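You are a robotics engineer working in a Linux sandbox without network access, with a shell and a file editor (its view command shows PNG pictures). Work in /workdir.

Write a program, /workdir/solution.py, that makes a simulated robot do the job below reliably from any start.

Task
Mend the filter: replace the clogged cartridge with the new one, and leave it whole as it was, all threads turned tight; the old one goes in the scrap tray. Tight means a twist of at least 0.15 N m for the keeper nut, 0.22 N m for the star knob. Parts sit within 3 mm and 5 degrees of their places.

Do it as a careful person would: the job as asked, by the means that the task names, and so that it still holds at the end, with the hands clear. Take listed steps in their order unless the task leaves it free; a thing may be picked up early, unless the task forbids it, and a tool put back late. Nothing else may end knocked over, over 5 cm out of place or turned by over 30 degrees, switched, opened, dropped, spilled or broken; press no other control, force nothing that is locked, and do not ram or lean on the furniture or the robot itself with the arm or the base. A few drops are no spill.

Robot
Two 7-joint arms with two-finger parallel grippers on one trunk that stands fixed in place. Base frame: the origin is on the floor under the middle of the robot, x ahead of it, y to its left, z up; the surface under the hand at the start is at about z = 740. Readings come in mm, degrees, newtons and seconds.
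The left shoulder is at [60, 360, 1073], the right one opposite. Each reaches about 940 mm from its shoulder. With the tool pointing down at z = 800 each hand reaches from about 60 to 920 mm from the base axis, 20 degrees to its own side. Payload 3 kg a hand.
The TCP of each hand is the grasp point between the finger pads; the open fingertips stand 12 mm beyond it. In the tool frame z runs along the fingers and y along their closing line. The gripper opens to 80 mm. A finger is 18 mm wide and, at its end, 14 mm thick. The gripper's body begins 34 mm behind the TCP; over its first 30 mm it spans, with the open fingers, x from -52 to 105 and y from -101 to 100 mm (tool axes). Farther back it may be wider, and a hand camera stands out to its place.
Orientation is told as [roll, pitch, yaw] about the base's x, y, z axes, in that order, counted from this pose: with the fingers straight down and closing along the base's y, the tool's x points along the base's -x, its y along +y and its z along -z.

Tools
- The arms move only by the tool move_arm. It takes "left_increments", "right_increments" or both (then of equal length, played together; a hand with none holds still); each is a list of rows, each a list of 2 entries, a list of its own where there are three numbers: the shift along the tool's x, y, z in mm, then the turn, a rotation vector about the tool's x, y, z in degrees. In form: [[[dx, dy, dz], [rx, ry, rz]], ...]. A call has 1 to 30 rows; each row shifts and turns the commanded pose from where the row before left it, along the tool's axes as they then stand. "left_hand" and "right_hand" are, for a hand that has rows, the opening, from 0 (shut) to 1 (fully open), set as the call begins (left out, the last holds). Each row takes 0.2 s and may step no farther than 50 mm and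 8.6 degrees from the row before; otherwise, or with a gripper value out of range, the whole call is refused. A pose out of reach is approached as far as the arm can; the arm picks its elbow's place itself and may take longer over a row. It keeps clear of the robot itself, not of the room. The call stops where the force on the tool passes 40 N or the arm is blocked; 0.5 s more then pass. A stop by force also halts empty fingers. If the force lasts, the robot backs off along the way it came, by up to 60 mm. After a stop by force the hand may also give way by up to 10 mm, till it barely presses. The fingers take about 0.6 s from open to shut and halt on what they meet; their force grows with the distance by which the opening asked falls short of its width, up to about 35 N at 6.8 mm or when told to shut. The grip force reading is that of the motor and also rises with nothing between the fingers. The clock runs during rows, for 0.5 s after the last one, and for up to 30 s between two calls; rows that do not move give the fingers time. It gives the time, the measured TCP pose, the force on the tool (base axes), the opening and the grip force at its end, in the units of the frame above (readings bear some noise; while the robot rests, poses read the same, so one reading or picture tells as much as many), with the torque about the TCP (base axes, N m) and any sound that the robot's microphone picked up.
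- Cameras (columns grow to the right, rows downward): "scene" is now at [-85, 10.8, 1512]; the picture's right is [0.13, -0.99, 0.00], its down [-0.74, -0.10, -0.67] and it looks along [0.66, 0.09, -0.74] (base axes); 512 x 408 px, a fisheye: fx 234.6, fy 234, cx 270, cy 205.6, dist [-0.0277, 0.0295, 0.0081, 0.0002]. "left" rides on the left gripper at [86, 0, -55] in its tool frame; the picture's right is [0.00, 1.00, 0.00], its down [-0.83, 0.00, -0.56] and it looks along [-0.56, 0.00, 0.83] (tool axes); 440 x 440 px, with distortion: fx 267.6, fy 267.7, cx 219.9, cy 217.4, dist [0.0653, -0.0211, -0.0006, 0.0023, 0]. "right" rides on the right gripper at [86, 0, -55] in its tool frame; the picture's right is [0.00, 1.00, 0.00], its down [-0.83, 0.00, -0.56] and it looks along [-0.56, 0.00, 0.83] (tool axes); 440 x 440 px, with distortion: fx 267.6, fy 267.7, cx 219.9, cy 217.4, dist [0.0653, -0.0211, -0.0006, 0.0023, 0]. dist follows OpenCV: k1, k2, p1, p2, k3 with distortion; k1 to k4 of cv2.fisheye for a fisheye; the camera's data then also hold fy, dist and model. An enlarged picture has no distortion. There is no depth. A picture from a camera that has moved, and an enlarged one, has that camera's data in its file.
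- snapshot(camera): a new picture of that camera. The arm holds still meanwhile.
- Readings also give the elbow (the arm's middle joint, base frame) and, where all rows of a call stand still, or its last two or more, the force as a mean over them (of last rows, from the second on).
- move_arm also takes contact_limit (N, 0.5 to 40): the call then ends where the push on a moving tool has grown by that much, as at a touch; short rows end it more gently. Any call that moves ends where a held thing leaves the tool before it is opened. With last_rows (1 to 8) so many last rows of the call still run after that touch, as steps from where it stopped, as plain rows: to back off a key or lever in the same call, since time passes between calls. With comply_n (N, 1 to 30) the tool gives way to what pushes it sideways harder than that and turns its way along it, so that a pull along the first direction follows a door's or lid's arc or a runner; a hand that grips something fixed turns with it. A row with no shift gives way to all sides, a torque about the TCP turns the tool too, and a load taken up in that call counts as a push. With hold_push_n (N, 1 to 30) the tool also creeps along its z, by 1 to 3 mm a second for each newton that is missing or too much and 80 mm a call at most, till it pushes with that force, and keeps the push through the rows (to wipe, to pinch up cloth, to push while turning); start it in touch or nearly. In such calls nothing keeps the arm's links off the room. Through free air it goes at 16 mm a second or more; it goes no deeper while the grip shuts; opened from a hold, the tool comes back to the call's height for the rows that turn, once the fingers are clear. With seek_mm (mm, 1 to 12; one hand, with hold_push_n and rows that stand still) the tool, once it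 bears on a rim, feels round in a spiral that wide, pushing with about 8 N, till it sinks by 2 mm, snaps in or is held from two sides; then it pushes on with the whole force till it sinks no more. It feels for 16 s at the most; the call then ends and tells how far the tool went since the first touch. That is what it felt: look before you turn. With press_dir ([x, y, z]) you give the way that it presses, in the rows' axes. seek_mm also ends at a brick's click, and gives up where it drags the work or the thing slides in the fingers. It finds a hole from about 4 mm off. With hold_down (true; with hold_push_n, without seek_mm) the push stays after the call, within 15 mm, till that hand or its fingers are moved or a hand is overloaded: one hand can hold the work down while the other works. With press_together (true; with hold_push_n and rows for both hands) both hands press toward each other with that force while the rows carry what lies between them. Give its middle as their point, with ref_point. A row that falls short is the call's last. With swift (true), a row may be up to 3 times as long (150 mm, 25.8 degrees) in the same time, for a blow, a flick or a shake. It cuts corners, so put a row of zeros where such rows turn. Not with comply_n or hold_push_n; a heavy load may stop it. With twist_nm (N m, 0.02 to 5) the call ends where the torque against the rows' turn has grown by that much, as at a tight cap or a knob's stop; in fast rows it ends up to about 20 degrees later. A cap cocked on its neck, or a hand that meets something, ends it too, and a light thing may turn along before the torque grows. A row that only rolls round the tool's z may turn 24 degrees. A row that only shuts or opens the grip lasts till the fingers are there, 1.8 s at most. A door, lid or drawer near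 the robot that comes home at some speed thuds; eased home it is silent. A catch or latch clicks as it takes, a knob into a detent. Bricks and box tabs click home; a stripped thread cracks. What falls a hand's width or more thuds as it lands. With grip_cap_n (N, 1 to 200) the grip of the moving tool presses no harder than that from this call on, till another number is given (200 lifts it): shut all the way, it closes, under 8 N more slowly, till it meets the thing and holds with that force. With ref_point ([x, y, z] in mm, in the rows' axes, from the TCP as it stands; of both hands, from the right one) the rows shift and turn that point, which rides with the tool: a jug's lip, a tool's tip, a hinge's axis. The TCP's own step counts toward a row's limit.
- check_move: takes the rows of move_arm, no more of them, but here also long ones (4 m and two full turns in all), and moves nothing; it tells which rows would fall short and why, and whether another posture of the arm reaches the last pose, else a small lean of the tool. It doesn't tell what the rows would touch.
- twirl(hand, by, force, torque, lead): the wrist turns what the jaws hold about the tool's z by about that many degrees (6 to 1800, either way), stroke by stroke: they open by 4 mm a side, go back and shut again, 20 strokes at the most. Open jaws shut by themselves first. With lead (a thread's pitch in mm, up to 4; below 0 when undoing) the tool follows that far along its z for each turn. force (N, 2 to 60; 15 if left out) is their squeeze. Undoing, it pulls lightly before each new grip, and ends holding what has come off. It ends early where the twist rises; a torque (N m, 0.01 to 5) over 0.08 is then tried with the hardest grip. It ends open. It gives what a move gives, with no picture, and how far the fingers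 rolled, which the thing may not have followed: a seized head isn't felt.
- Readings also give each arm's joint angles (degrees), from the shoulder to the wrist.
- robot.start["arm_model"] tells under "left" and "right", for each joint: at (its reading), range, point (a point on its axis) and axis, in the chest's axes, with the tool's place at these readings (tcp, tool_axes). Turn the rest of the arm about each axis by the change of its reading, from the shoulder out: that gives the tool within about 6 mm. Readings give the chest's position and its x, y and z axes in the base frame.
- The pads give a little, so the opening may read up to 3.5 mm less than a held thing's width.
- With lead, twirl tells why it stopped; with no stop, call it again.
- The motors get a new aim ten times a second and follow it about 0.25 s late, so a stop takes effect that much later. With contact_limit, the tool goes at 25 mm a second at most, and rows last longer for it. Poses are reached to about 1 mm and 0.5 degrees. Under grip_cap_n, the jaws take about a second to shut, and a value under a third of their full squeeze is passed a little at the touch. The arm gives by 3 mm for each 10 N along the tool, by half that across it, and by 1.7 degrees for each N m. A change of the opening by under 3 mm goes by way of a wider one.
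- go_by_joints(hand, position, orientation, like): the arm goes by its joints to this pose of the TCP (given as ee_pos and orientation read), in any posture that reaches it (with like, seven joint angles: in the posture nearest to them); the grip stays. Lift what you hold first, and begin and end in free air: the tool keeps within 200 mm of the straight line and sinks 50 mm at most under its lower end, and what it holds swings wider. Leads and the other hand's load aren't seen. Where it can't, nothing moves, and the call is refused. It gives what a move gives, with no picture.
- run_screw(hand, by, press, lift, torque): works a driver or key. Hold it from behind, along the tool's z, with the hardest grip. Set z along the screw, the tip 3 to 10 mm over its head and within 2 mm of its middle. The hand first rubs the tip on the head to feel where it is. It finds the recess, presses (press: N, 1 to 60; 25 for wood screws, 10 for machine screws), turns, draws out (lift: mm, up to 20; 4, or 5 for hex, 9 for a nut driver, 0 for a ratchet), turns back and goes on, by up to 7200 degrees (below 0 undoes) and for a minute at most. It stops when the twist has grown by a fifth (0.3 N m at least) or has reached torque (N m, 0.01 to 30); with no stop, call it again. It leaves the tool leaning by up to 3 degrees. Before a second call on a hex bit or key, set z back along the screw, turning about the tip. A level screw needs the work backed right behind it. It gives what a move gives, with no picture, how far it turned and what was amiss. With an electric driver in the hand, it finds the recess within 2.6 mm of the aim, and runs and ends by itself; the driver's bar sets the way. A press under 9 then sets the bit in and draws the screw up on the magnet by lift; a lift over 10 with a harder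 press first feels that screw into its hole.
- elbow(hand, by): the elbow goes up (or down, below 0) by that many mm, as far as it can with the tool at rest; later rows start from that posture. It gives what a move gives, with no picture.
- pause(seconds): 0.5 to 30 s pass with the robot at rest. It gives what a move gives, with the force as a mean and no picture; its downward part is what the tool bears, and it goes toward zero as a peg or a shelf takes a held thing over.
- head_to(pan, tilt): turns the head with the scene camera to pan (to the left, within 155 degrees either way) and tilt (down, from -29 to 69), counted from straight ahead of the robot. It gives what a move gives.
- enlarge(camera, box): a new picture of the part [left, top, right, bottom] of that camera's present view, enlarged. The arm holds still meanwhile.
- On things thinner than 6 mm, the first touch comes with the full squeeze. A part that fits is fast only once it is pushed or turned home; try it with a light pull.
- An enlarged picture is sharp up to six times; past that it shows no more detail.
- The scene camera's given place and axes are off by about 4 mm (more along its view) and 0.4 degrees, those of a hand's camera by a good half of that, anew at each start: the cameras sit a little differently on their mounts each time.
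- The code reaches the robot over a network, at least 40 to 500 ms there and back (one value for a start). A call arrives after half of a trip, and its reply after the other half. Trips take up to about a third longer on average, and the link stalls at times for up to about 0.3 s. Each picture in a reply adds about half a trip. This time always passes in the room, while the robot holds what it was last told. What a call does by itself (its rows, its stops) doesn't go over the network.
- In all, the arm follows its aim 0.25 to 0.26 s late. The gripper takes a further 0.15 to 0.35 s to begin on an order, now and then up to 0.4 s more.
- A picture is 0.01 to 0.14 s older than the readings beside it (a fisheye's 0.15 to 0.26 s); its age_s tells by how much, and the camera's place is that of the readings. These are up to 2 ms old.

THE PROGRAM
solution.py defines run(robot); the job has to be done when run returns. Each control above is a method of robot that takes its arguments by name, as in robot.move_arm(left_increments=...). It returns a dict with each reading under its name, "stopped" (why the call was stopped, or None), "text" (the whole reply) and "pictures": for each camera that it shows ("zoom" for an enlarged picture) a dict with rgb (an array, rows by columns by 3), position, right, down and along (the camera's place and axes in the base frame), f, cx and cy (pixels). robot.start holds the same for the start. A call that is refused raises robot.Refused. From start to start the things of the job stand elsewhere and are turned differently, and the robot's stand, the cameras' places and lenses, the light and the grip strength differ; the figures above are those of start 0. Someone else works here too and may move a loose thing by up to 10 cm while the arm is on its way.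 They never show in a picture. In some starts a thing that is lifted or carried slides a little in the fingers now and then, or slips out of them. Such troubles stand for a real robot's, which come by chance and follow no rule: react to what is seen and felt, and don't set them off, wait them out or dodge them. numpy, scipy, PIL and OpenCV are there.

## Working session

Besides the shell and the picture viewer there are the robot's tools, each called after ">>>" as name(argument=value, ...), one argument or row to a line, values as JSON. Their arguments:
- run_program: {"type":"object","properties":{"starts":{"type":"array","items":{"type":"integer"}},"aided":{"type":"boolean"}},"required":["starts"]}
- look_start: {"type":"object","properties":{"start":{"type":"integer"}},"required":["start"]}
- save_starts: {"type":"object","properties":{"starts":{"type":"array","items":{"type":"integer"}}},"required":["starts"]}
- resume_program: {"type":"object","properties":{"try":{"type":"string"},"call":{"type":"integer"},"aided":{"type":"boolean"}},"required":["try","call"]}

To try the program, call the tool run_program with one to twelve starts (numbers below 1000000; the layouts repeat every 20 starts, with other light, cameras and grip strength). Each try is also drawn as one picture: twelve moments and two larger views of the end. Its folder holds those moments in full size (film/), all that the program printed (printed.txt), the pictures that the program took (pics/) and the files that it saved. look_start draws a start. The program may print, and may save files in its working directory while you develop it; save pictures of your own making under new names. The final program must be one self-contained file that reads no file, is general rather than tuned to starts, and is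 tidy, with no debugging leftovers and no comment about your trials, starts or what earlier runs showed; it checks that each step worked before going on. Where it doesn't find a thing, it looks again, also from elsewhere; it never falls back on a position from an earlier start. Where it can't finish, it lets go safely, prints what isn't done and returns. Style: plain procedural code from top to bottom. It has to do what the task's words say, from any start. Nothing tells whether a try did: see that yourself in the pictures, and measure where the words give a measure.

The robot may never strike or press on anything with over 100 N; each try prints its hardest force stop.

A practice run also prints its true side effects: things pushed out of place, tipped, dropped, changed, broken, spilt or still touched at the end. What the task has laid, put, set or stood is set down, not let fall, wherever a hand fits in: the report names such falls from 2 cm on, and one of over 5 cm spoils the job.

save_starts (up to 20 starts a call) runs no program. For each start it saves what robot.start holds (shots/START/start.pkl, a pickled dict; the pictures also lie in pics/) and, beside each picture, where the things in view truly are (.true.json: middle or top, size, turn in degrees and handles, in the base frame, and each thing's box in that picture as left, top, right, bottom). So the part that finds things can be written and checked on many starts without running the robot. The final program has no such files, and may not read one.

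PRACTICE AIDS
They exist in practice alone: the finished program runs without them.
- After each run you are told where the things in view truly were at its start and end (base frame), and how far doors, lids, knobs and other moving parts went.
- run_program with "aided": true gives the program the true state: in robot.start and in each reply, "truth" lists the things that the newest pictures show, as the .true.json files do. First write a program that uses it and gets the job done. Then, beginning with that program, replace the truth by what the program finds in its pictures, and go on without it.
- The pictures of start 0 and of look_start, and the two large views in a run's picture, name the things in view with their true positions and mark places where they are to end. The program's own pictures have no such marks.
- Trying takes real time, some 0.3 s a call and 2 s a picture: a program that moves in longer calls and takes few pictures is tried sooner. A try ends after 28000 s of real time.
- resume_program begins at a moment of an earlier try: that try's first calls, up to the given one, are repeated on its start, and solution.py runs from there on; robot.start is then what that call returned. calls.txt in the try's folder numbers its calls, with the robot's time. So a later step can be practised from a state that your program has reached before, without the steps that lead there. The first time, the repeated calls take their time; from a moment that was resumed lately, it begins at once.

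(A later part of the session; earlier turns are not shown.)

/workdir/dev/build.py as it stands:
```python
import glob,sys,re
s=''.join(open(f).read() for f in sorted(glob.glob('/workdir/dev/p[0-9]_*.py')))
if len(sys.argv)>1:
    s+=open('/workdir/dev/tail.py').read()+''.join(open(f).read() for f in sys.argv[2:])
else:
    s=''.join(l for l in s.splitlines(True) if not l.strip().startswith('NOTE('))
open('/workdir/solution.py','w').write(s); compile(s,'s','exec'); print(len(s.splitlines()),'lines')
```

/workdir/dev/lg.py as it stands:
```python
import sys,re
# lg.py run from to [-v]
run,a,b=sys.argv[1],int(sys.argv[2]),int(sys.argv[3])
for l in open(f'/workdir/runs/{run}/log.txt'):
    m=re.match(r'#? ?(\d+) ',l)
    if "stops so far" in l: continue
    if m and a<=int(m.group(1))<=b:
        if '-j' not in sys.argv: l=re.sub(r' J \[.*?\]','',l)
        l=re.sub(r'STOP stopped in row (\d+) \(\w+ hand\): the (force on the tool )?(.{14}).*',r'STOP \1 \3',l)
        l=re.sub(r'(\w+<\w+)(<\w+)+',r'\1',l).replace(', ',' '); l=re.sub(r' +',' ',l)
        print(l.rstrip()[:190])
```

>>> run_program(
  starts=[1,2,3,4,5,6,10,11,12,13,14,15],
  aided=true,
)

```text
start 1: the program ran to its end; ended at 1974 s after 869 calls; force stops 1, the hardest at 40 N; side effects: none; picture: runs/017_start1/film.png
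truly, at the start (base frame, mm): new cartridge middle [714.0, 367.0, 765.0], turned 49.0 degrees; carbon block middle [685.0, 50.0, 838.0], turned -90.0 degrees; filter bowl middle [685.0, 50.0, 833.0], turned -90.0 degrees; sealing collar middle [685.0, 50.0, 901.0], turned -90.0 degrees; star knob middle [685.0, 50.0, 914.0], turned -90.0 degrees; clogged cartridge middle [685.0, 50.0, 795.0], turned -90.0 degrees; scrap top [700.0, -220.0, 744.0], turned -90.0 degrees; scrap tray middle [700.0, -220.0, 752.0], turned -90.0 degrees
truly, at the end (base frame, mm): new cartridge middle [686.0, 51.0, 795.0], turned 76.0 degrees; carbon block middle [686.0, 50.0, 838.0], turned -91.0 degrees; filter bowl middle [684.0, 51.0, 833.0], turned -76.0 degrees; sealing collar middle [685.0, 51.0, 901.0], turned -101.0 degrees; star knob middle [685.0, 50.0, 914.0], turned -84.0 degrees; clogged cartridge middle [700.0, -236.0, 769.0], turned -84.0 degrees; scrap top [700.0, -220.0, 744.0], turned -90.0 degrees
Setback: the right arm did not get through: out of reach.
Setback: the right arm did not get through: out of reach.
Setback: the right arm did not get through: out of reach.
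Setback: the right arm did not get through: out of reach.
Setback: the right arm has no way to [600.  51. 981.].
The keeper nut is tight: 0.31 N m.
The star knob is tight: 0.39 N m.
The filter is whole and tight, with the new cartridge; the clogged one is in the tray.

start 2: the program ran to its end; ended at 1566 s after 637 calls; force stops 0; side effects: none; picture: runs/017_start2/film.png
truly, at the start (base frame, mm): new cartridge middle [711.0, 150.0, 765.0], turned -49.0 degrees; carbon block middle [685.0, 50.0, 838.0], turned -90.0 degrees; filter bowl middle [685.0, 50.0, 833.0], turned -90.0 degrees; sealing collar middle [685.0, 50.0, 901.0], turned -90.0 degrees; star knob middle [685.0, 50.0, 914.0], turned -90.0 degrees; clogged cartridge middle [685.0, 50.0, 795.0], turned -90.0 degrees; scrap top [700.0, -220.0, 744.0], turned -90.0 degrees; scrap tray middle [700.0, -220.0, 752.0], turned -90.0 degrees
truly, at the end (base frame, mm): new cartridge middle [684.0, 49.0, 795.0], turned -50.0 degrees; carbon block middle [686.0, 51.0, 838.0], turned -103.0 degrees; filter bowl middle [685.0, 50.0, 833.0], turned -110.0 degrees; sealing collar middle [684.0, 51.0, 901.0], turned -99.0 degrees; star knob middle [685.0, 50.0, 914.0], turned -87.0 degrees; clogged cartridge middle [706.0, -236.0, 769.0], turned -83.0 degrees; scrap top [700.0, -220.0, 744.0], turned -90.0 degrees
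The keeper nut is tight: 0.36 N m.
The star knob is tight: 0.41 N m.
The filter is whole and tight, with the new cartridge; the clogged one is in the tray.

start 3: the program ran to its end; ended at 1436 s after 630 calls; force stops 0; side effects: none; picture: runs/017_start3/film.png
truly, at the start (base frame, mm): new cartridge middle [744.0, 147.0, 765.0], turned -101.0 degrees; carbon block middle [685.0, 0.0, 838.0], turned -90.0 degrees; filter bowl middle [685.0, 0.0, 833.0], turned -90.0 degrees; sealing collar middle [685.0, 0.0, 901.0], turned -90.0 degrees; star knob middle [685.0, 0.0, 914.0], turned -90.0 degrees; clogged cartridge middle [685.0, 0.0, 795.0], turned -90.0 degrees; scrap top [700.0, -270.0, 744.0], turned -90.0 degrees; scrap tray middle [700.0, -270.0, 752.0], turned -90.0 degrees; leaflet middle [913.0, 345.0, 873.0], turned -88.0 degrees
truly, at the end (base frame, mm): new cartridge middle [684.0, 1.0, 795.0], turned -101.0 degrees; carbon block middle [685.0, 0.0, 838.0], turned -91.0 degrees; filter bowl middle [685.0, 0.0, 833.0], turned -73.0 degrees; star knob middle [685.0, 0.0, 914.0], turned -88.0 degrees; clogged cartridge middle [703.0, -284.0, 769.0], turned -83.0 degrees; scrap top [700.0, -270.0, 744.0], turned -90.0 degrees
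The keeper nut is tight: 0.46 N m.
The star knob is tight: 0.38 N m.
The filter is whole and tight, with the new cartridge; the clogged one is in the tray.

start 4: the program ran to its end; ended at 1442 s after 642 calls; force stops 0; side effects: none; picture: runs/017_start4/film.png
truly, at the start (base frame, mm): new cartridge middle [678.0, 385.0, 765.0], turned -104.0 degrees; carbon block middle [685.0, 100.0, 838.0], turned -90.0 degrees; filter bowl middle [685.0, 100.0, 833.0], turned -90.0 degrees; sealing collar middle [685.0, 100.0, 901.0], turned -90.0 degrees; star knob middle [685.0, 100.0, 914.0], turned -90.0 degrees; clogged cartridge middle [685.0, 100.0, 795.0], turned -90.0 degrees; scrap top [700.0, -170.0, 744.0], turned -90.0 degrees; scrap tray middle [700.0, -170.0, 752.0], turned -90.0 degrees
truly, at the end (base frame, mm): new cartridge middle [685.0, 99.0, 795.0], turned -105.0 degrees; carbon block middle [685.0, 101.0, 838.0], turned -90.0 degrees; filter bowl middle [685.0, 101.0, 833.0], turned -127.0 degrees; sealing collar middle [684.0, 100.0, 901.0], turned -92.0 degrees; star knob middle [685.0, 100.0, 914.0], turned -89.0 degrees; clogged cartridge middle [704.0, -185.0, 769.0], turned -78.0 degrees; scrap top [700.0, -170.0, 744.0], turned -90.0 degrees
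Setback: the clogged cartridge slipped out of the fingers.
The keeper nut is tight: 0.33 N m.
The star knob is tight: 0.40 N m.
The filter is whole and tight, with the new cartridge; the clogged one is in the tray.

start 5: the program ran to its end; ended at 1588 s after 672 calls; force stops 0; side effects: none; picture: runs/017_start5/film.png
truly, at the start (base frame, mm): new cartridge middle [512.0, 215.0, 765.0], turned -130.0 degrees; carbon block middle [635.0, 150.0, 838.0], turned -90.0 degrees; filter bowl middle [635.0, 150.0, 833.0], turned -90.0 degrees; sealing collar middle [635.0, 150.0, 901.0], turned -90.0 degrees; star knob middle [635.0, 150.0, 914.0], turned -90.0 degrees; clogged cartridge middle [635.0, 150.0, 795.0], turned -90.0 degrees; scrap top [650.0, -120.0, 744.0], turned -90.0 degrees
truly, at the end (base frame, mm): new cartridge middle [636.0, 149.0, 795.0], turned -171.0 degrees; carbon block middle [635.0, 150.0, 838.0], turned -90.0 degrees; filter bowl middle [636.0, 150.0, 833.0], turned -114.0 degrees; sealing collar middle [635.0, 151.0, 901.0], turned -97.0 degrees; star knob middle [635.0, 150.0, 914.0], turned -95.0 degrees; clogged cartridge middle [651.0, -135.0, 769.0], turned -83.0 degrees; scrap top [650.0, -120.0, 744.0], turned -90.0 degrees
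The keeper nut is tight: 0.31 N m.
The star knob is tight: 0.44 N m.
The filter is whole and tight, with the new cartridge; the clogged one is in the tray.

start 6: the program ran to its end; ended at 1486 s after 697 calls; force stops 0; side effects: none; picture: runs/017_start6/film.png
truly, at the start (base frame, mm): new cartridge middle [625.0, 236.0, 765.0], turned -62.0 degrees; carbon block middle [635.0, 50.0, 838.0], turned -90.0 degrees; filter bowl middle [635.0, 50.0, 833.0], turned -90.0 degrees; sealing collar middle [635.0, 50.0, 901.0], turned -90.0 degrees; star knob middle [635.0, 50.0, 914.0], turned -90.0 degrees; clogged cartridge middle [635.0, 50.0, 795.0], turned -90.0 degrees; scrap top [650.0, -220.0, 744.0], turned -90.0 degrees; scrap tray middle [650.0, -220.0, 752.0], turned -90.0 degrees; leaflet middle [836.0, 373.0, 873.0], turned -76.0 degrees
truly, at the end (base frame, mm): new cartridge middle [635.0, 49.0, 795.0], turned -39.0 degrees; carbon block middle [636.0, 51.0, 838.0], turned -90.0 degrees; filter bowl middle [635.0, 50.0, 833.0], turned -119.0 degrees; sealing collar middle [635.0, 50.0, 901.0], turned -92.0 degrees; star knob middle [635.0, 50.0, 914.0], turned -78.0 degrees; clogged cartridge middle [651.0, -237.0, 769.0], turned -83.0 degrees; scrap top [650.0, -220.0, 744.0], turned -90.0 degrees
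Setback: the right arm did not get through: stopped in row 2 (right hand): the arm was blocked (forearm on something outside); the commanded pose is now the measured one.
Setback: the right arm did not get through: stopped in row 2 (right hand): the arm was blocked (forearm on something outside); the commanded pose is now the measured one.
Setback: the right arm did not get through: stopped in row 2 (right hand): the arm was blocked; the commanded pose is now the measured one.
The keeper nut is tight: 0.31 N m.
The star knob is tight: 0.38 N m.
The filter is whole and tight, with the new cartridge; the clogged one is in the tray.

start 10: the program ran to its end; ended at 1604 s after 668 calls; force stops 0; side effects: none; picture: runs/017_start10/film.png
truly, at the start (base frame, mm): new cartridge middle [684.0, 368.0, 765.0], turned 132.0 degrees; carbon block middle [635.0, 50.0, 838.0], turned -90.0 degrees; filter bowl middle [635.0, 50.0, 833.0], turned -90.0 degrees; sealing collar middle [635.0, 50.0, 901.0], turned -90.0 degrees; star knob middle [635.0, 50.0, 914.0], turned -90.0 degrees; clogged cartridge middle [635.0, 50.0, 795.0], turned -90.0 degrees; scrap top [650.0, -220.0, 744.0], turned -90.0 degrees; scrap tray middle [650.0, -220.0, 752.0], turned -90.0 degrees
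truly, at the end (base frame, mm): new cartridge middle [635.0, 49.0, 795.0], turned 150.0 degrees; carbon block middle [636.0, 50.0, 838.0], turned -90.0 degrees; filter bowl middle [635.0, 51.0, 833.0], turned -119.0 degrees; sealing collar middle [635.0, 51.0, 901.0], turned -93.0 degrees; star knob middle [635.0, 50.0, 914.0], turned -74.0 degrees; clogged cartridge middle [650.0, -238.0, 769.0], turned -83.0 degrees; scrap top [650.0, -220.0, 744.0], turned -90.0 degrees
The keeper nut is tight: 0.31 N m.
The star knob is tight: 0.43 N m.
The filter is whole and tight, with the new cartridge; the clogged one is in the tray.

start 11: the program ran to its end; ended at 1532 s after 693 calls; force stops 0; side effects: none; picture: runs/017_start11/film.png
truly, at the start (base frame, mm): new cartridge middle [592.0, 263.0, 765.0], turned -52.0 degrees; carbon block middle [735.0, 100.0, 838.0], turned -90.0 degrees; filter bowl middle [735.0, 100.0, 833.0], turned -90.0 degrees; sealing collar middle [735.0, 100.0, 901.0], turned -90.0 degrees; star knob middle [735.0, 100.0, 914.0], turned -90.0 degrees; clogged cartridge middle [735.0, 100.0, 795.0], turned -90.0 degrees; scrap top [750.0, -170.0, 744.0], turned -90.0 degrees; scrap tray middle [750.0, -170.0, 752.0], turned -90.0 degrees
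truly, at the end (base frame, mm): new cartridge middle [735.0, 99.0, 795.0], turned -45.0 degrees; carbon block middle [735.0, 101.0, 838.0], turned -91.0 degrees; filter bowl middle [736.0, 100.0, 833.0], turned -128.0 degrees; sealing collar middle [735.0, 100.0, 901.0], turned -93.0 degrees; star knob middle [735.0, 100.0, 914.0], turned -82.0 degrees; clogged cartridge middle [751.0, -187.0, 769.0], turned -78.0 degrees; scrap top [750.0, -170.0, 744.0], turned -90.0 degrees
Setback: the star knob slipped out of the fingers.
Setback: the filter bowl slipped out of the fingers.
The keeper nut is tight: 0.39 N m.
The star knob is tight: 0.38 N m.
The filter is whole and tight, with the new cartridge; the clogged one is in the tray.

start 12: the program ran to its end; ended at 1476 s after 695 calls; force stops 1, the hardest at 40 N; side effects: none; picture: runs/017_start12/film.png
truly, at the start (base frame, mm): new cartridge middle [641.0, 89.0, 765.0], turned -87.0 degrees; carbon block middle [685.0, 0.0, 838.0], turned -90.0 degrees; filter bowl middle [685.0, 0.0, 833.0], turned -90.0 degrees; sealing collar middle [685.0, 0.0, 901.0], turned -90.0 degrees; star knob middle [685.0, 0.0, 914.0], turned -90.0 degrees; clogged cartridge middle [685.0, 0.0, 795.0], turned -90.0 degrees; scrap top [700.0, -270.0, 744.0], turned -90.0 degrees
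truly, at the end (base frame, mm): new cartridge middle [685.0, 1.0, 795.0], turned -86.0 degrees; carbon block middle [685.0, 1.0, 838.0], turned -91.0 degrees; filter bowl middle [685.0, 1.0, 833.0], turned -111.0 degrees; sealing collar middle [685.0, -1.0, 901.0], turned -56.0 degrees; star knob middle [685.0, 0.0, 914.0], turned -97.0 degrees; clogged cartridge middle [701.0, -285.0, 769.0], turned -83.0 degrees; scrap top [700.0, -270.0, 744.0], turned -90.0 degrees
Setback: the left arm did not get through: stopped in row 8 (left hand): the force on the tool passed its limit at 40 N (the readings are from after the stop); the commanded pose is now the measured one.
The keeper nut is tight: 0.34 N m.
The star knob is tight: 0.41 N m.
The filter is whole and tight, with the new cartridge; the clogged one is in the tray.

start 13: the program ran to its end; ended at 1374 s after 580 calls; force stops 0; side effects: none; picture: runs/017_start13/film.png
truly, at the start (base frame, mm): new cartridge middle [559.0, 68.0, 765.0], turned -168.0 degrees; carbon block middle [685.0, 100.0, 838.0], turned -90.0 degrees; filter bowl middle [685.0, 100.0, 833.0], turned -90.0 degrees; sealing collar middle [685.0, 100.0, 901.0], turned -90.0 degrees; star knob middle [685.0, 100.0, 914.0], turned -90.0 degrees; clogged cartridge middle [685.0, 100.0, 795.0], turned -90.0 degrees; scrap top [700.0, -170.0, 744.0], turned -90.0 degrees; scrap tray middle [700.0, -170.0, 752.0], turned -90.0 degrees
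truly, at the end (base frame, mm): new cartridge middle [685.0, 100.0, 795.0], turned -169.0 degrees; carbon block middle [686.0, 101.0, 838.0], turned -90.0 degrees; filter bowl middle [684.0, 100.0, 833.0], turned -121.0 degrees; sealing collar middle [684.0, 100.0, 901.0], turned -81.0 degrees; star knob middle [685.0, 100.0, 914.0], turned -89.0 degrees; clogged cartridge middle [699.0, -187.0, 769.0], turned -83.0 degrees; scrap top [700.0, -170.0, 744.0], turned -90.0 degrees
The keeper nut is tight: 0.35 N m.
The star knob is tight: 0.53 N m.
The filter is whole and tight, with the new cartridge; the clogged one is in the tray.

start 14: the program ran to its end; ended at 1565 s after 662 calls; force stops 0; side effects: none; picture: runs/017_start14/film.png
truly, at the start (base frame, mm): new cartridge middle [485.0, 120.0, 765.0], turned -49.0 degrees; carbon block middle [685.0, 50.0, 838.0], turned -90.0 degrees; filter bowl middle [685.0, 50.0, 833.0], turned -90.0 degrees; sealing collar middle [685.0, 50.0, 901.0], turned -90.0 degrees; star knob middle [685.0, 50.0, 914.0], turned -90.0 degrees; clogged cartridge middle [685.0, 50.0, 795.0], turned -90.0 degrees; scrap top [700.0, -220.0, 744.0], turned -90.0 degrees
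truly, at the end (base frame, mm): new cartridge middle [686.0, 50.0, 795.0], turned -50.0 degrees; carbon block middle [685.0, 51.0, 838.0], turned -89.0 degrees; filter bowl middle [686.0, 50.0, 833.0], turned -114.0 degrees; keeper nut middle [685.0, 50.0, 863.0], turned -29.0 degrees; star knob middle [685.0, 50.0, 914.0], turned -102.0 degrees; clogged cartridge middle [699.0, -236.0, 769.0], turned -77.0 degrees; scrap top [700.0, -220.0, 744.0], turned -90.0 degrees
Setback: the star knob slipped out of the fingers.
The keeper nut is tight: 0.34 N m.
The star knob is tight: 0.44 N m.
The filter is whole and tight, with the new cartridge; the clogged one is in the tray.

start 15: the program ran to its end; ended at 1509 s after 672 calls; force stops 0; side effects: none; picture: runs/017_start15/film.png
truly, at the start (base frame, mm): new cartridge middle [705.0, 145.0, 765.0], turned -46.0 degrees; carbon block middle [685.0, 0.0, 838.0], turned -90.0 degrees; filter bowl middle [685.0, 0.0, 833.0], turned -90.0 degrees; sealing collar middle [685.0, 0.0, 901.0], turned -90.0 degrees; star knob middle [685.0, 0.0, 914.0], turned -90.0 degrees; clogged cartridge middle [685.0, 0.0, 795.0], turned -90.0 degrees; scrap top [700.0, -270.0, 744.0], turned -90.0 degrees
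truly, at the end (base frame, mm): new cartridge middle [685.0, 0.0, 795.0], turned -23.0 degrees; carbon block middle [684.0, 0.0, 838.0], turned -90.0 degrees; filter bowl middle [686.0, 1.0, 833.0], turned -108.0 degrees; sealing collar middle [685.0, 1.0, 901.0], turned -94.0 degrees; star knob middle [685.0, 0.0, 914.0], turned -78.0 degrees; clogged cartridge middle [701.0, -286.0, 769.0], turned -83.0 degrees; scrap top [700.0, -270.0, 744.0], turned -90.0 degrees
Setback: the right arm did not get through: stopped in row 2 (right hand): the arm was blocked (forearm on something outside); the commanded pose is now the measured one.
Setback: the right arm did not get through: stopped in row 2 (right hand): the arm was blocked; the commanded pose is now the measured one.
The keeper nut is tight: 0.31 N m.
The star knob is tight: 0.44 N m.
The filter is whole and tight, with the new cartridge; the clogged one is in the tray.
```

```bash
cd /workdir; python3 dev/build.py >/dev/null; cp solution.py dev/good_017.py; for s in 6 15 12; do echo == $s; for n in $(grep "PRINT Setback" runs/017_start$s/log.txt | awk '{print $2}' | head -2); do python3 dev/lg.py 017_start$s $((n-5)) $((n+1)) -j | grep -v "PRINT\|loose\|hand "; echo; done; done
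```

```text
== 6
285 662.5 settle<pick_up r [624.5 235.3 835.7] [0.0 68.1 -121.3] F [0.4 -0.3 -0.3] Tz 0.0 op 76.2 J [34 59 16 71 148 16 11]
286 666.2 pick_up<fetch r [625.3 237.6 782.5] [0.3 68.1 -121.0] F [-1.0 -0.8 -1.1] Tz -0.05 op 76.2 J [35 66 15 66 149 18 10]
# 286 TEXT ['the right forearm leant on something up to 15 N']
287 667.2 settle<pick_up r [622.8 237.2 781.6] [0.3 68.3 -120.2] F [0.7 0.0 0.2] Tz 0.01 op 76.2 J [35 65 15 67 147 19 10]
# 287 TEXT ['the right forearm leant on something up to 15 N']
288 668.3 settle<pick_up r [622.8 235.7 780.5] [-0.5 67.8 -121.2] F [0.4 -0.1 -1.0] Tz 0.03 op 76.2 J [35 65 15 67 147 18 11] STOP 2 arm was blocke
# 288 TEXT ['the right forearm leant on something up to 27 N']
# 289 TEXT ['the right forearm leant on something up to 9 N']

296 676.6 settle<pick_up r [625.9 235.1 836.7] [0.6 68.0 -120.6] F [0.7 0.7 0.4] Tz 0.0 op 75.9 J [34 59 16 71 148 16 11]
297 680.5 pick_up<fetch r [624.7 236.0 782.7] [0.6 68.0 -120.6] F [0.1 0.1 0.4] Tz -0.01 op 75.9 J [35 65 15 67 149 19 10]
298 681.5 settle<pick_up r [624.1 236.3 783.2] [-1.4 68.3 -122.4] F [0.0 -0.4 -0.1] Tz 0.02 op 75.9 J [35 65 15 67 148 19 11]
# 298 TEXT ['the right forearm leant on something up to 13 N']
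299 682.5 settle<pick_up r [624.5 235.4 782.0] [0.8 68.0 -120.2] F [-0.1 0.1 0.0] Tz 0.02 op 75.9 J [35 65 15 67 148 19 10]
# 299 TEXT ['the right forearm leant on something up to 17 N']
300 683.8 close_on<pick_up r [624.5 235.7 782.6] [0.3 68.1 -120.4] F [0.0 -0.3 -1.0] Tz 0.02 op 51.1 J [35 65 15 67 147 19 10] STOP 2 arm was blocke
# 300 TEXT ['the right forearm leant on something up to 19 N']

== 15
248 638.6 travel<take_up r [705.1 145.2 914.6] [-0.6 67.8 -121.4] F [0.3 0.9 1.0] Tz 0.0 op 75.6 J [18 51 27 77 118 13 32]
249 640.3 travel<take_up r [705.6 144.9 836.8] [0.5 68.0 -120.9] F [-0.1 0.4 0.3] Tz 0.0 op 75.6 J [20 60 23 73 126 17 23]
252 644.9 pick_up<fetch r [704.9 145.0 785.9] [0.8 68.3 -120.1] F [0.6 -0.3 -0.3] Tz 0.02 op 75.6 J [21 66 22 69 126 20 21]
# 252 TEXT ['the right forearm leant on something up to 24 N']
253 646.4 settle<pick_up r [705.8 146.7 787.6] [0.8 68.7 -120.0] F [0.7 0.3 -0.6] Tz 0.01 op 75.6 J [21 66 22 68 126 20 20] STOP 2 arm was blocke
# 253 TEXT ['the right forearm leant on something up to 47 N' 'hardest press of base trunk or arm so far: 44 N']
# 254 TEXT ['the right forearm leant on something up to 14 N' 'hardest press of base trunk or arm so far: 44 N']

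259 655.4 travel<take_up r [704.8 144.5 837.3] [0.5 67.9 -120.8] F [0.0 -0.5 -0.2] Tz -0.01 op 75.6 J [20 59 23 73 126 17 23]
# 259 TEXT ['hardest press of base trunk or arm so far: 44 N']
262 660.0 pick_up<fetch r [705.9 145.8 786.0] [1.0 68.2 -120.3] F [-0.2 0.1 0.1] Tz 0.03 op 75.6 J [22 66 22 68 127 19 20]
# 262 TEXT ['the right forearm leant on something up to 23 N' 'hardest press of base trunk or arm so far: 44 N']
263 661.0 settle<pick_up r [705.8 146.9 786.8] [0.6 68.6 -120.3] F [-0.3 -0.8 0.8] Tz 0.0 op 75.6 J [22 66 22 68 126 20 21]
# 263 TEXT ['the right forearm leant on something up to 32 N' 'hardest press of base trunk or arm so far: 44 N']
264 662.3 settle<pick_up r [706.9 147.4 787.0] [0.5 68.6 -120.3] F [0.5 -0.1 -0.9] Tz 0.01 op 75.6 J [22 66 22 68 126 20 21] STOP 2 arm was blocke
# 264 TEXT ['the right forearm leant on something up to 37 N' 'hardest press of base trunk or arm so far: 44 N']
# 265 TEXT ['the right forearm leant on something up to 12 N' 'hardest press of base trunk or arm so far: 44 N']

== 12
99 200.8 settle<unscrew l [685.1 1.7 928.2] [-0.3 0.1 -159.8] F [-0.4 -1.2 0.5] Tz 0.0 op 47.3 J [7 43 30 82 -23 61 -117]
100 205.3 stroke<unscrew l [684.6 0.9 931.7] [-0.1 0.1 40.2] F [1.3 -4.4 -0.8] Tz 0.01 op 33.1 J [32 38 -3 82 3 58 68]
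# 100 undo star knob 2.8055555555555554
101 206.3 unscrew<pull_off l [685.2 0.8 934.0] [0.0 0.1 40.2] F [-1.3 -2.5 -1.3] Tz -0.01 op 33.1 J [32 38 -3 82 2 59 68]
102 210.5 stroke<unscrew l [684.5 1.4 932.1] [-0.3 0.0 -160.0] F [-1.4 0.0 -0.8] Tz -0.02 op 46.8 J [7 42 30 81 -23 61 -118]
103 211.5 settle<unscrew l [684.9 1.4 929.2] [0.2 -0.2 -159.9] F [-0.1 -0.4 -0.2] Tz -0.02 op 46.8 J [7 43 30 82 -22 61 -118]
104 213.9 stroke<unscrew l [684.3 -1.2 929.9] [-0.1 -0.1 -120.6] F [0.9 -1.5 0.1] Tz -0.09 op 32.0 J [12 41 23 82 -17 60 -81] STOP 8 passed its lim
```

```bash
cd /workdir && grep -E "PRINT|step|passed its" runs/017_start1/log.txt | cut -c1-110; n=$(grep "PRINT Setback" runs/017_start1/log.txt | awk '{print $2}' | head -1); python3 dev/lg.py 017_start1 $((n-8)) $((n+22)) -j | grep -v "loose\|# [0-9]* hand "
```

```text
# 0 step measure filter t 0
# 56 step locate new cartridge t 92.4
# 62 step take_off star knob t 103.8
105 246.1 set_down<park<take_off l [520.6, 180.6, 756.0] [-0.1, 0.4, 43.8] F [-0.2, 0.0, 0.7] Tz -0.01 op 33.2
# 108 step take_off sealing collar t 250.3
# 125 step take_off filter bowl t 281.1
# 145 step take_off keeper nut t 321.6
# 238 step take_off carbon block t 661.1
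# 260 step scrap clogged cartridge t 701.9
# 283 step put_on new cartridge t 748.5
# 317 PRINT Setback: the right arm did not get through: out of reach.
# 322 PRINT Setback: the right arm did not get through: out of reach.
# 401 PRINT Setback: the right arm did not get through: out of reach.
# 416 PRINT Setback: the right arm did not get through: out of reach.
# 435 PRINT Setback: the right arm has no way to [600.  51. 981.].
# 538 step put_on carbon block t 1153.8
# 566 step put_on keeper nut t 1203.9
# 700 PRINT The keeper nut is tight: 0.31 N m.
# 705 step put_on filter bowl t 1616.7
# 734 step put_on sealing collar t 1672.0
# 759 step put_on star knob t 1711.1
# 862 PRINT The star knob is tight: 0.39 N m.
# 867 PRINT The filter is whole and tight, with the new cartridge; the clogged one is in the tray.
309 798.2 travel<take_up r [421.0 379.5 834.5] [0.0 68.2 -121.1] F [0.5 -0.3 -0.2] Tz -0.02 op 75.6 J [112 98 -75 71 164 19 103]
# 310 check passable<take_up right hand would fall short: row 1 (row 1: joint 2 5 at its end (1 is at the shoulder); short by 28.0 mm and 1.0 degrees; no clear posture reaches the last pose 
312 800.8 travel<take_up r [417.5 378.0 836.5] [0.0 68.0 -128.8] F [0.1 -0.7 -0.2] Tz 0.0 op 75.6 J [108 92 -67 64 160 5 99]
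315 803.4 settle<pick_up r [418.1 379.2 836.3] [-0.1 68.0 -129.3] F [-0.7 -0.5 0.2] Tz -0.03 op 75.6 J [108 92 -67 62 160 4 99]
316 807.6 pick_up<fetch r [418.4 381.1 783.5] [0.6 66.8 -128.7] F [0.0 -0.4 0.0] Tz -0.01 op 75.6 J [103 99 -67 52 162 0 100]
317 808.7 settle<pick_up r [418.4 381.2 783.7] [0.6 66.8 -128.8] F [-0.1 0.2 -0.3] Tz -0.01 op 75.6 J [103 99 -67 52 162 0 100]
# 317 TEXT ['right hand out of reach approached as far as the arm can: row 1 (row 1: joint 2 5 at its end (1 is at the shoulder); short by 4.0 mm and 2.0 degrees)']
# 317 PRINT Setback: the right arm did not get through: out of reach.
318 810.3 let_go<free_hand r [418.4 381.2 783.6] [0.6 66.8 -128.8] F [0.6 0.6 0.0] Tz -0.01 op 79.6 J [103 99 -67 52 162 0 100]
321 815.0 travel<take_up r [418.2 380.8 813.8] [0.5 66.8 -128.8] F [-0.3 -0.4 0.2] Tz 0.0 op 79.6 J [105 93 -65 58 159 2 99]
322 816.7 travel<take_up r [418.8 380.6 832.8] [-0.2 66.9 -116.8] F [-0.8 1.2 0.4] Tz -0.02 op 75.6 J [113 98 -76 75 163 26 102]
# 322 TEXT ['right hand out of reach approached as far as the arm can: row 4 (row 4: joint 2 5 at its end (1 is at the shoulder); short by 2.0 mm and 3.0 degrees)']
# 322 PRINT Setback: the right arm did not get through: out of reach.
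323 818.3 let_go<free_hand r [419.1 380.5 832.8] [-0.2 66.9 -116.8] F [-0.3 0.1 -0.1] Tz 0.0 op 79.9 J [113 98 -76 75 163 26 102]
326 823.4 travel<take_up r [419.1 381.7 836.4] [0.5 66.5 -114.0] F [1.3 -0.4 0.0] Tz 0.06 op 76.0 J [114 98 -76 76 163 29 101]
# 327 check passable<take_up right hand would fall short: row 1 (row 1: joint 2 5 at its end (1 is at the shoulder); short by 46.0 mm and 2.0 degrees; no clear posture reaches the last pose 
329 825.5 travel<take_up r [418.1 378.8 836.5] [0.8 68.1 -120.1] F [-0.1 0.8 0.6] Tz 0.03 op 76.0 J [113 98 -76 72 163 19 103]
# 330 check passable<take_up right hand would fall short: row 1 (row 1: joint 2 5 at its end (1 is at the shoulder); short by 38.0 mm and 1.0 degrees; no clear posture reaches the last pose 
332 828.3 travel<take_up r [419.0 380.1 836.5] [-0.9 68.0 -130.0] F [0.1 -0.1 -0.4] Tz -0.02 op 76.0 J [107 92 -67 62 159 4 101]
# 333 check passable<take_up right hand would fall short: row 1 (row 1: joint 2 5 at its end (1 is at the shoulder); short by 9.0 mm and 1.0 degrees; another posture of the arm reaches the l
# 334 check passable<travel right hand would fall short: row 4 (row 4: joint 2 5 at its end (1 is at the shoulder); short by 3.0 mm and 5.0 degrees; another posture of the arm reaches the la
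336 835.6 travel<retire r [429.6 -451.1 1133.3] [-0.2 -0.2 0.3] F [-0.8 0.9 0.2] Tz 0.01 op 76.0 J [104 51 -133 138 35 83 -46]
338 839.1 travel<take_up l [418.3 382.1 814.5] [0.3 0.0 -0.2] F [-0.2 0.5 0.3] Tz -0.03 op 76.5 J [6 5 -9 162 2 11 -5]
```

```bash
cd /workdir && ls dev runs && wc -l dev/p*.py && cat dev/p0_head.py
```

```text
dev:
build.py
ed.py
env.py
good_017.py
kin.py
lg.py
lib.py
meas.py
mont.py
ortho.py
ov.py
p0_head.py
p1_vision.py
p2_scene.py
p3_map.py
p4_arms.py
p5_job.py
t_cal.py
t_find.py
t_scene.py
t_slides.py
tail.py

runs:
003_start0
004_start0
005_start0
006_start0
007_start0
008_start0
009_start0
010_start0
011_start1
011_start10
011_start11
011_start13
011_start14
011_start2
011_start3
011_start4
011_start5
011_start6
011_start7
011_start9
012_start0
013_start0
013_start11
014_start0
015_start0
016_start0
016_start11
016_start13
016_start19
016_start3
016_start5
016_start7
016_start8
017_start1
017_start10
017_start11
017_start12
017_start13
017_start14
017_start15
017_start2
017_start3
017_start4
017_start5
017_start6
   61 dev/p0_head.py
  270 dev/p1_vision.py
   62 dev/p2_scene.py
  101 dev/p3_map.py
  404 dev/p4_arms.py
  518 dev/p5_job.py
 1416 total
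"""Replace the clogged cartridge of the rain water filter.

All parts sit on one upright rod. The star knob, the collar and the bowl are held from above.
The parts below them are held with a leaning hand, so that the rod passes beside the palm.
Lengths are in mm, angles in degrees; a hand's pose is [x, y, z, roll, pitch, yaw], the yaw unwrapped.
A part's pose is (foot, axis): the middle of its lower face and the way to its upper one.
"""
import itertools

import cv2
import numpy as np
from scipy.ndimage import distance_transform_edt, map_coordinates
from scipy.optimize import least_squares
from scipy.spatial.transform import Rotation

UP = np.array([0.0, 0.0, 1.0])
TOOL_DOWN = np.diag([-1.0, 1.0, -1.0])
SIDE = {"left": 1, "right": -1}
OTHER = {"left": "right", "right": "left"}
STILL = [[0, 0, 0], [0, 0, 0]]
FULL_OPENING = 80.0
CAMERA_AT = np.array([86.0, 0.0, -55.0])
SHOULDER = np.array([60.0, 360.0, 1073.0])
ARM_SPAN, WRIST_BACK, WRIST_ASIDE = 702.0, 207.0, 88.0
ROUGH_TABLE_HEIGHT = 740.0
TRAVEL_SPEED, CARRY_SPEED, SLOW_SPEED, FEEL_SPEED = 200, 140, 50, 22
HOVER, OVER_ROD, BACK_OFF = 45.0, 18.0, 20.0
ATTEMPTS = 6

# drums: (radius, from, to) of the opaque cylinders, the one with the hole first; seat: height of the
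# foot over the table when fitted; hold: height of the TCP over the foot; pitch: lean of the hand;
# lead, thread, tight: a thread's pitch, its length and the twist that the task asks for.
PARTS = {
    "star knob": dict(drums=[(16.5, 0, 16)], hole=4.2, colour="black", seat=166, hold=15, pitch=0,
                      lead=1.25, thread=8, tight=0.22),
    "sealing collar": dict(drums=[(12.9, 0, 9)], hole=4.7, colour="red", seat=157, hold=14.2, pitch=0),
    "filter bowl": dict(drums=[(16, 113, 127), (37, 109, 113)], hole=4.7, colour="blue", seat=30,
                        hold=128, pitch=0),
    "keeper nut": dict(drums=[(15.8, 0, 14)], hole=5.1, colour="white", seat=116, hold=17, pitch=43,
                       lead=1.5, thread=9.5, tight=0.15),
    "carbon block": dict(drums=[(26, 0, 36)], hole=6.2, colour="black", seat=80, hold=24, pitch=43),
    "clogged cartridge": dict(drums=[(26, 0, 50)], hole=6.2, colour="brown", seat=30, hold=44, pitch=68),
    "new cartridge": dict(drums=[(26, 0, 50)], hole=6.2, colour="white", seat=30, hold=41, pitch=68),
}
ROD_TOP = 180.0
TRAY_SIZE, TRAY_RIM, TRAY_FLOOR = np.array([110.0, 130.0]), 25.0, 4.0
LEAFLET_WIDTH, LEAFLET_DEPTH, LEAFLET_HEIGHT = 420.0, 200.0, 270.0

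# The map of the table, as seen from above.
CELL = 4.0
GRID = np.stack(np.meshgrid(np.arange(160, 1240, CELL), np.arange(-800, 900, CELL), [0.0], indexing="ij"), -1)[:, :, 0]


class Slipped(Exception):
    """The held part has left the fingers."""


class Trouble(Exception):
    """A step did not work."""
```

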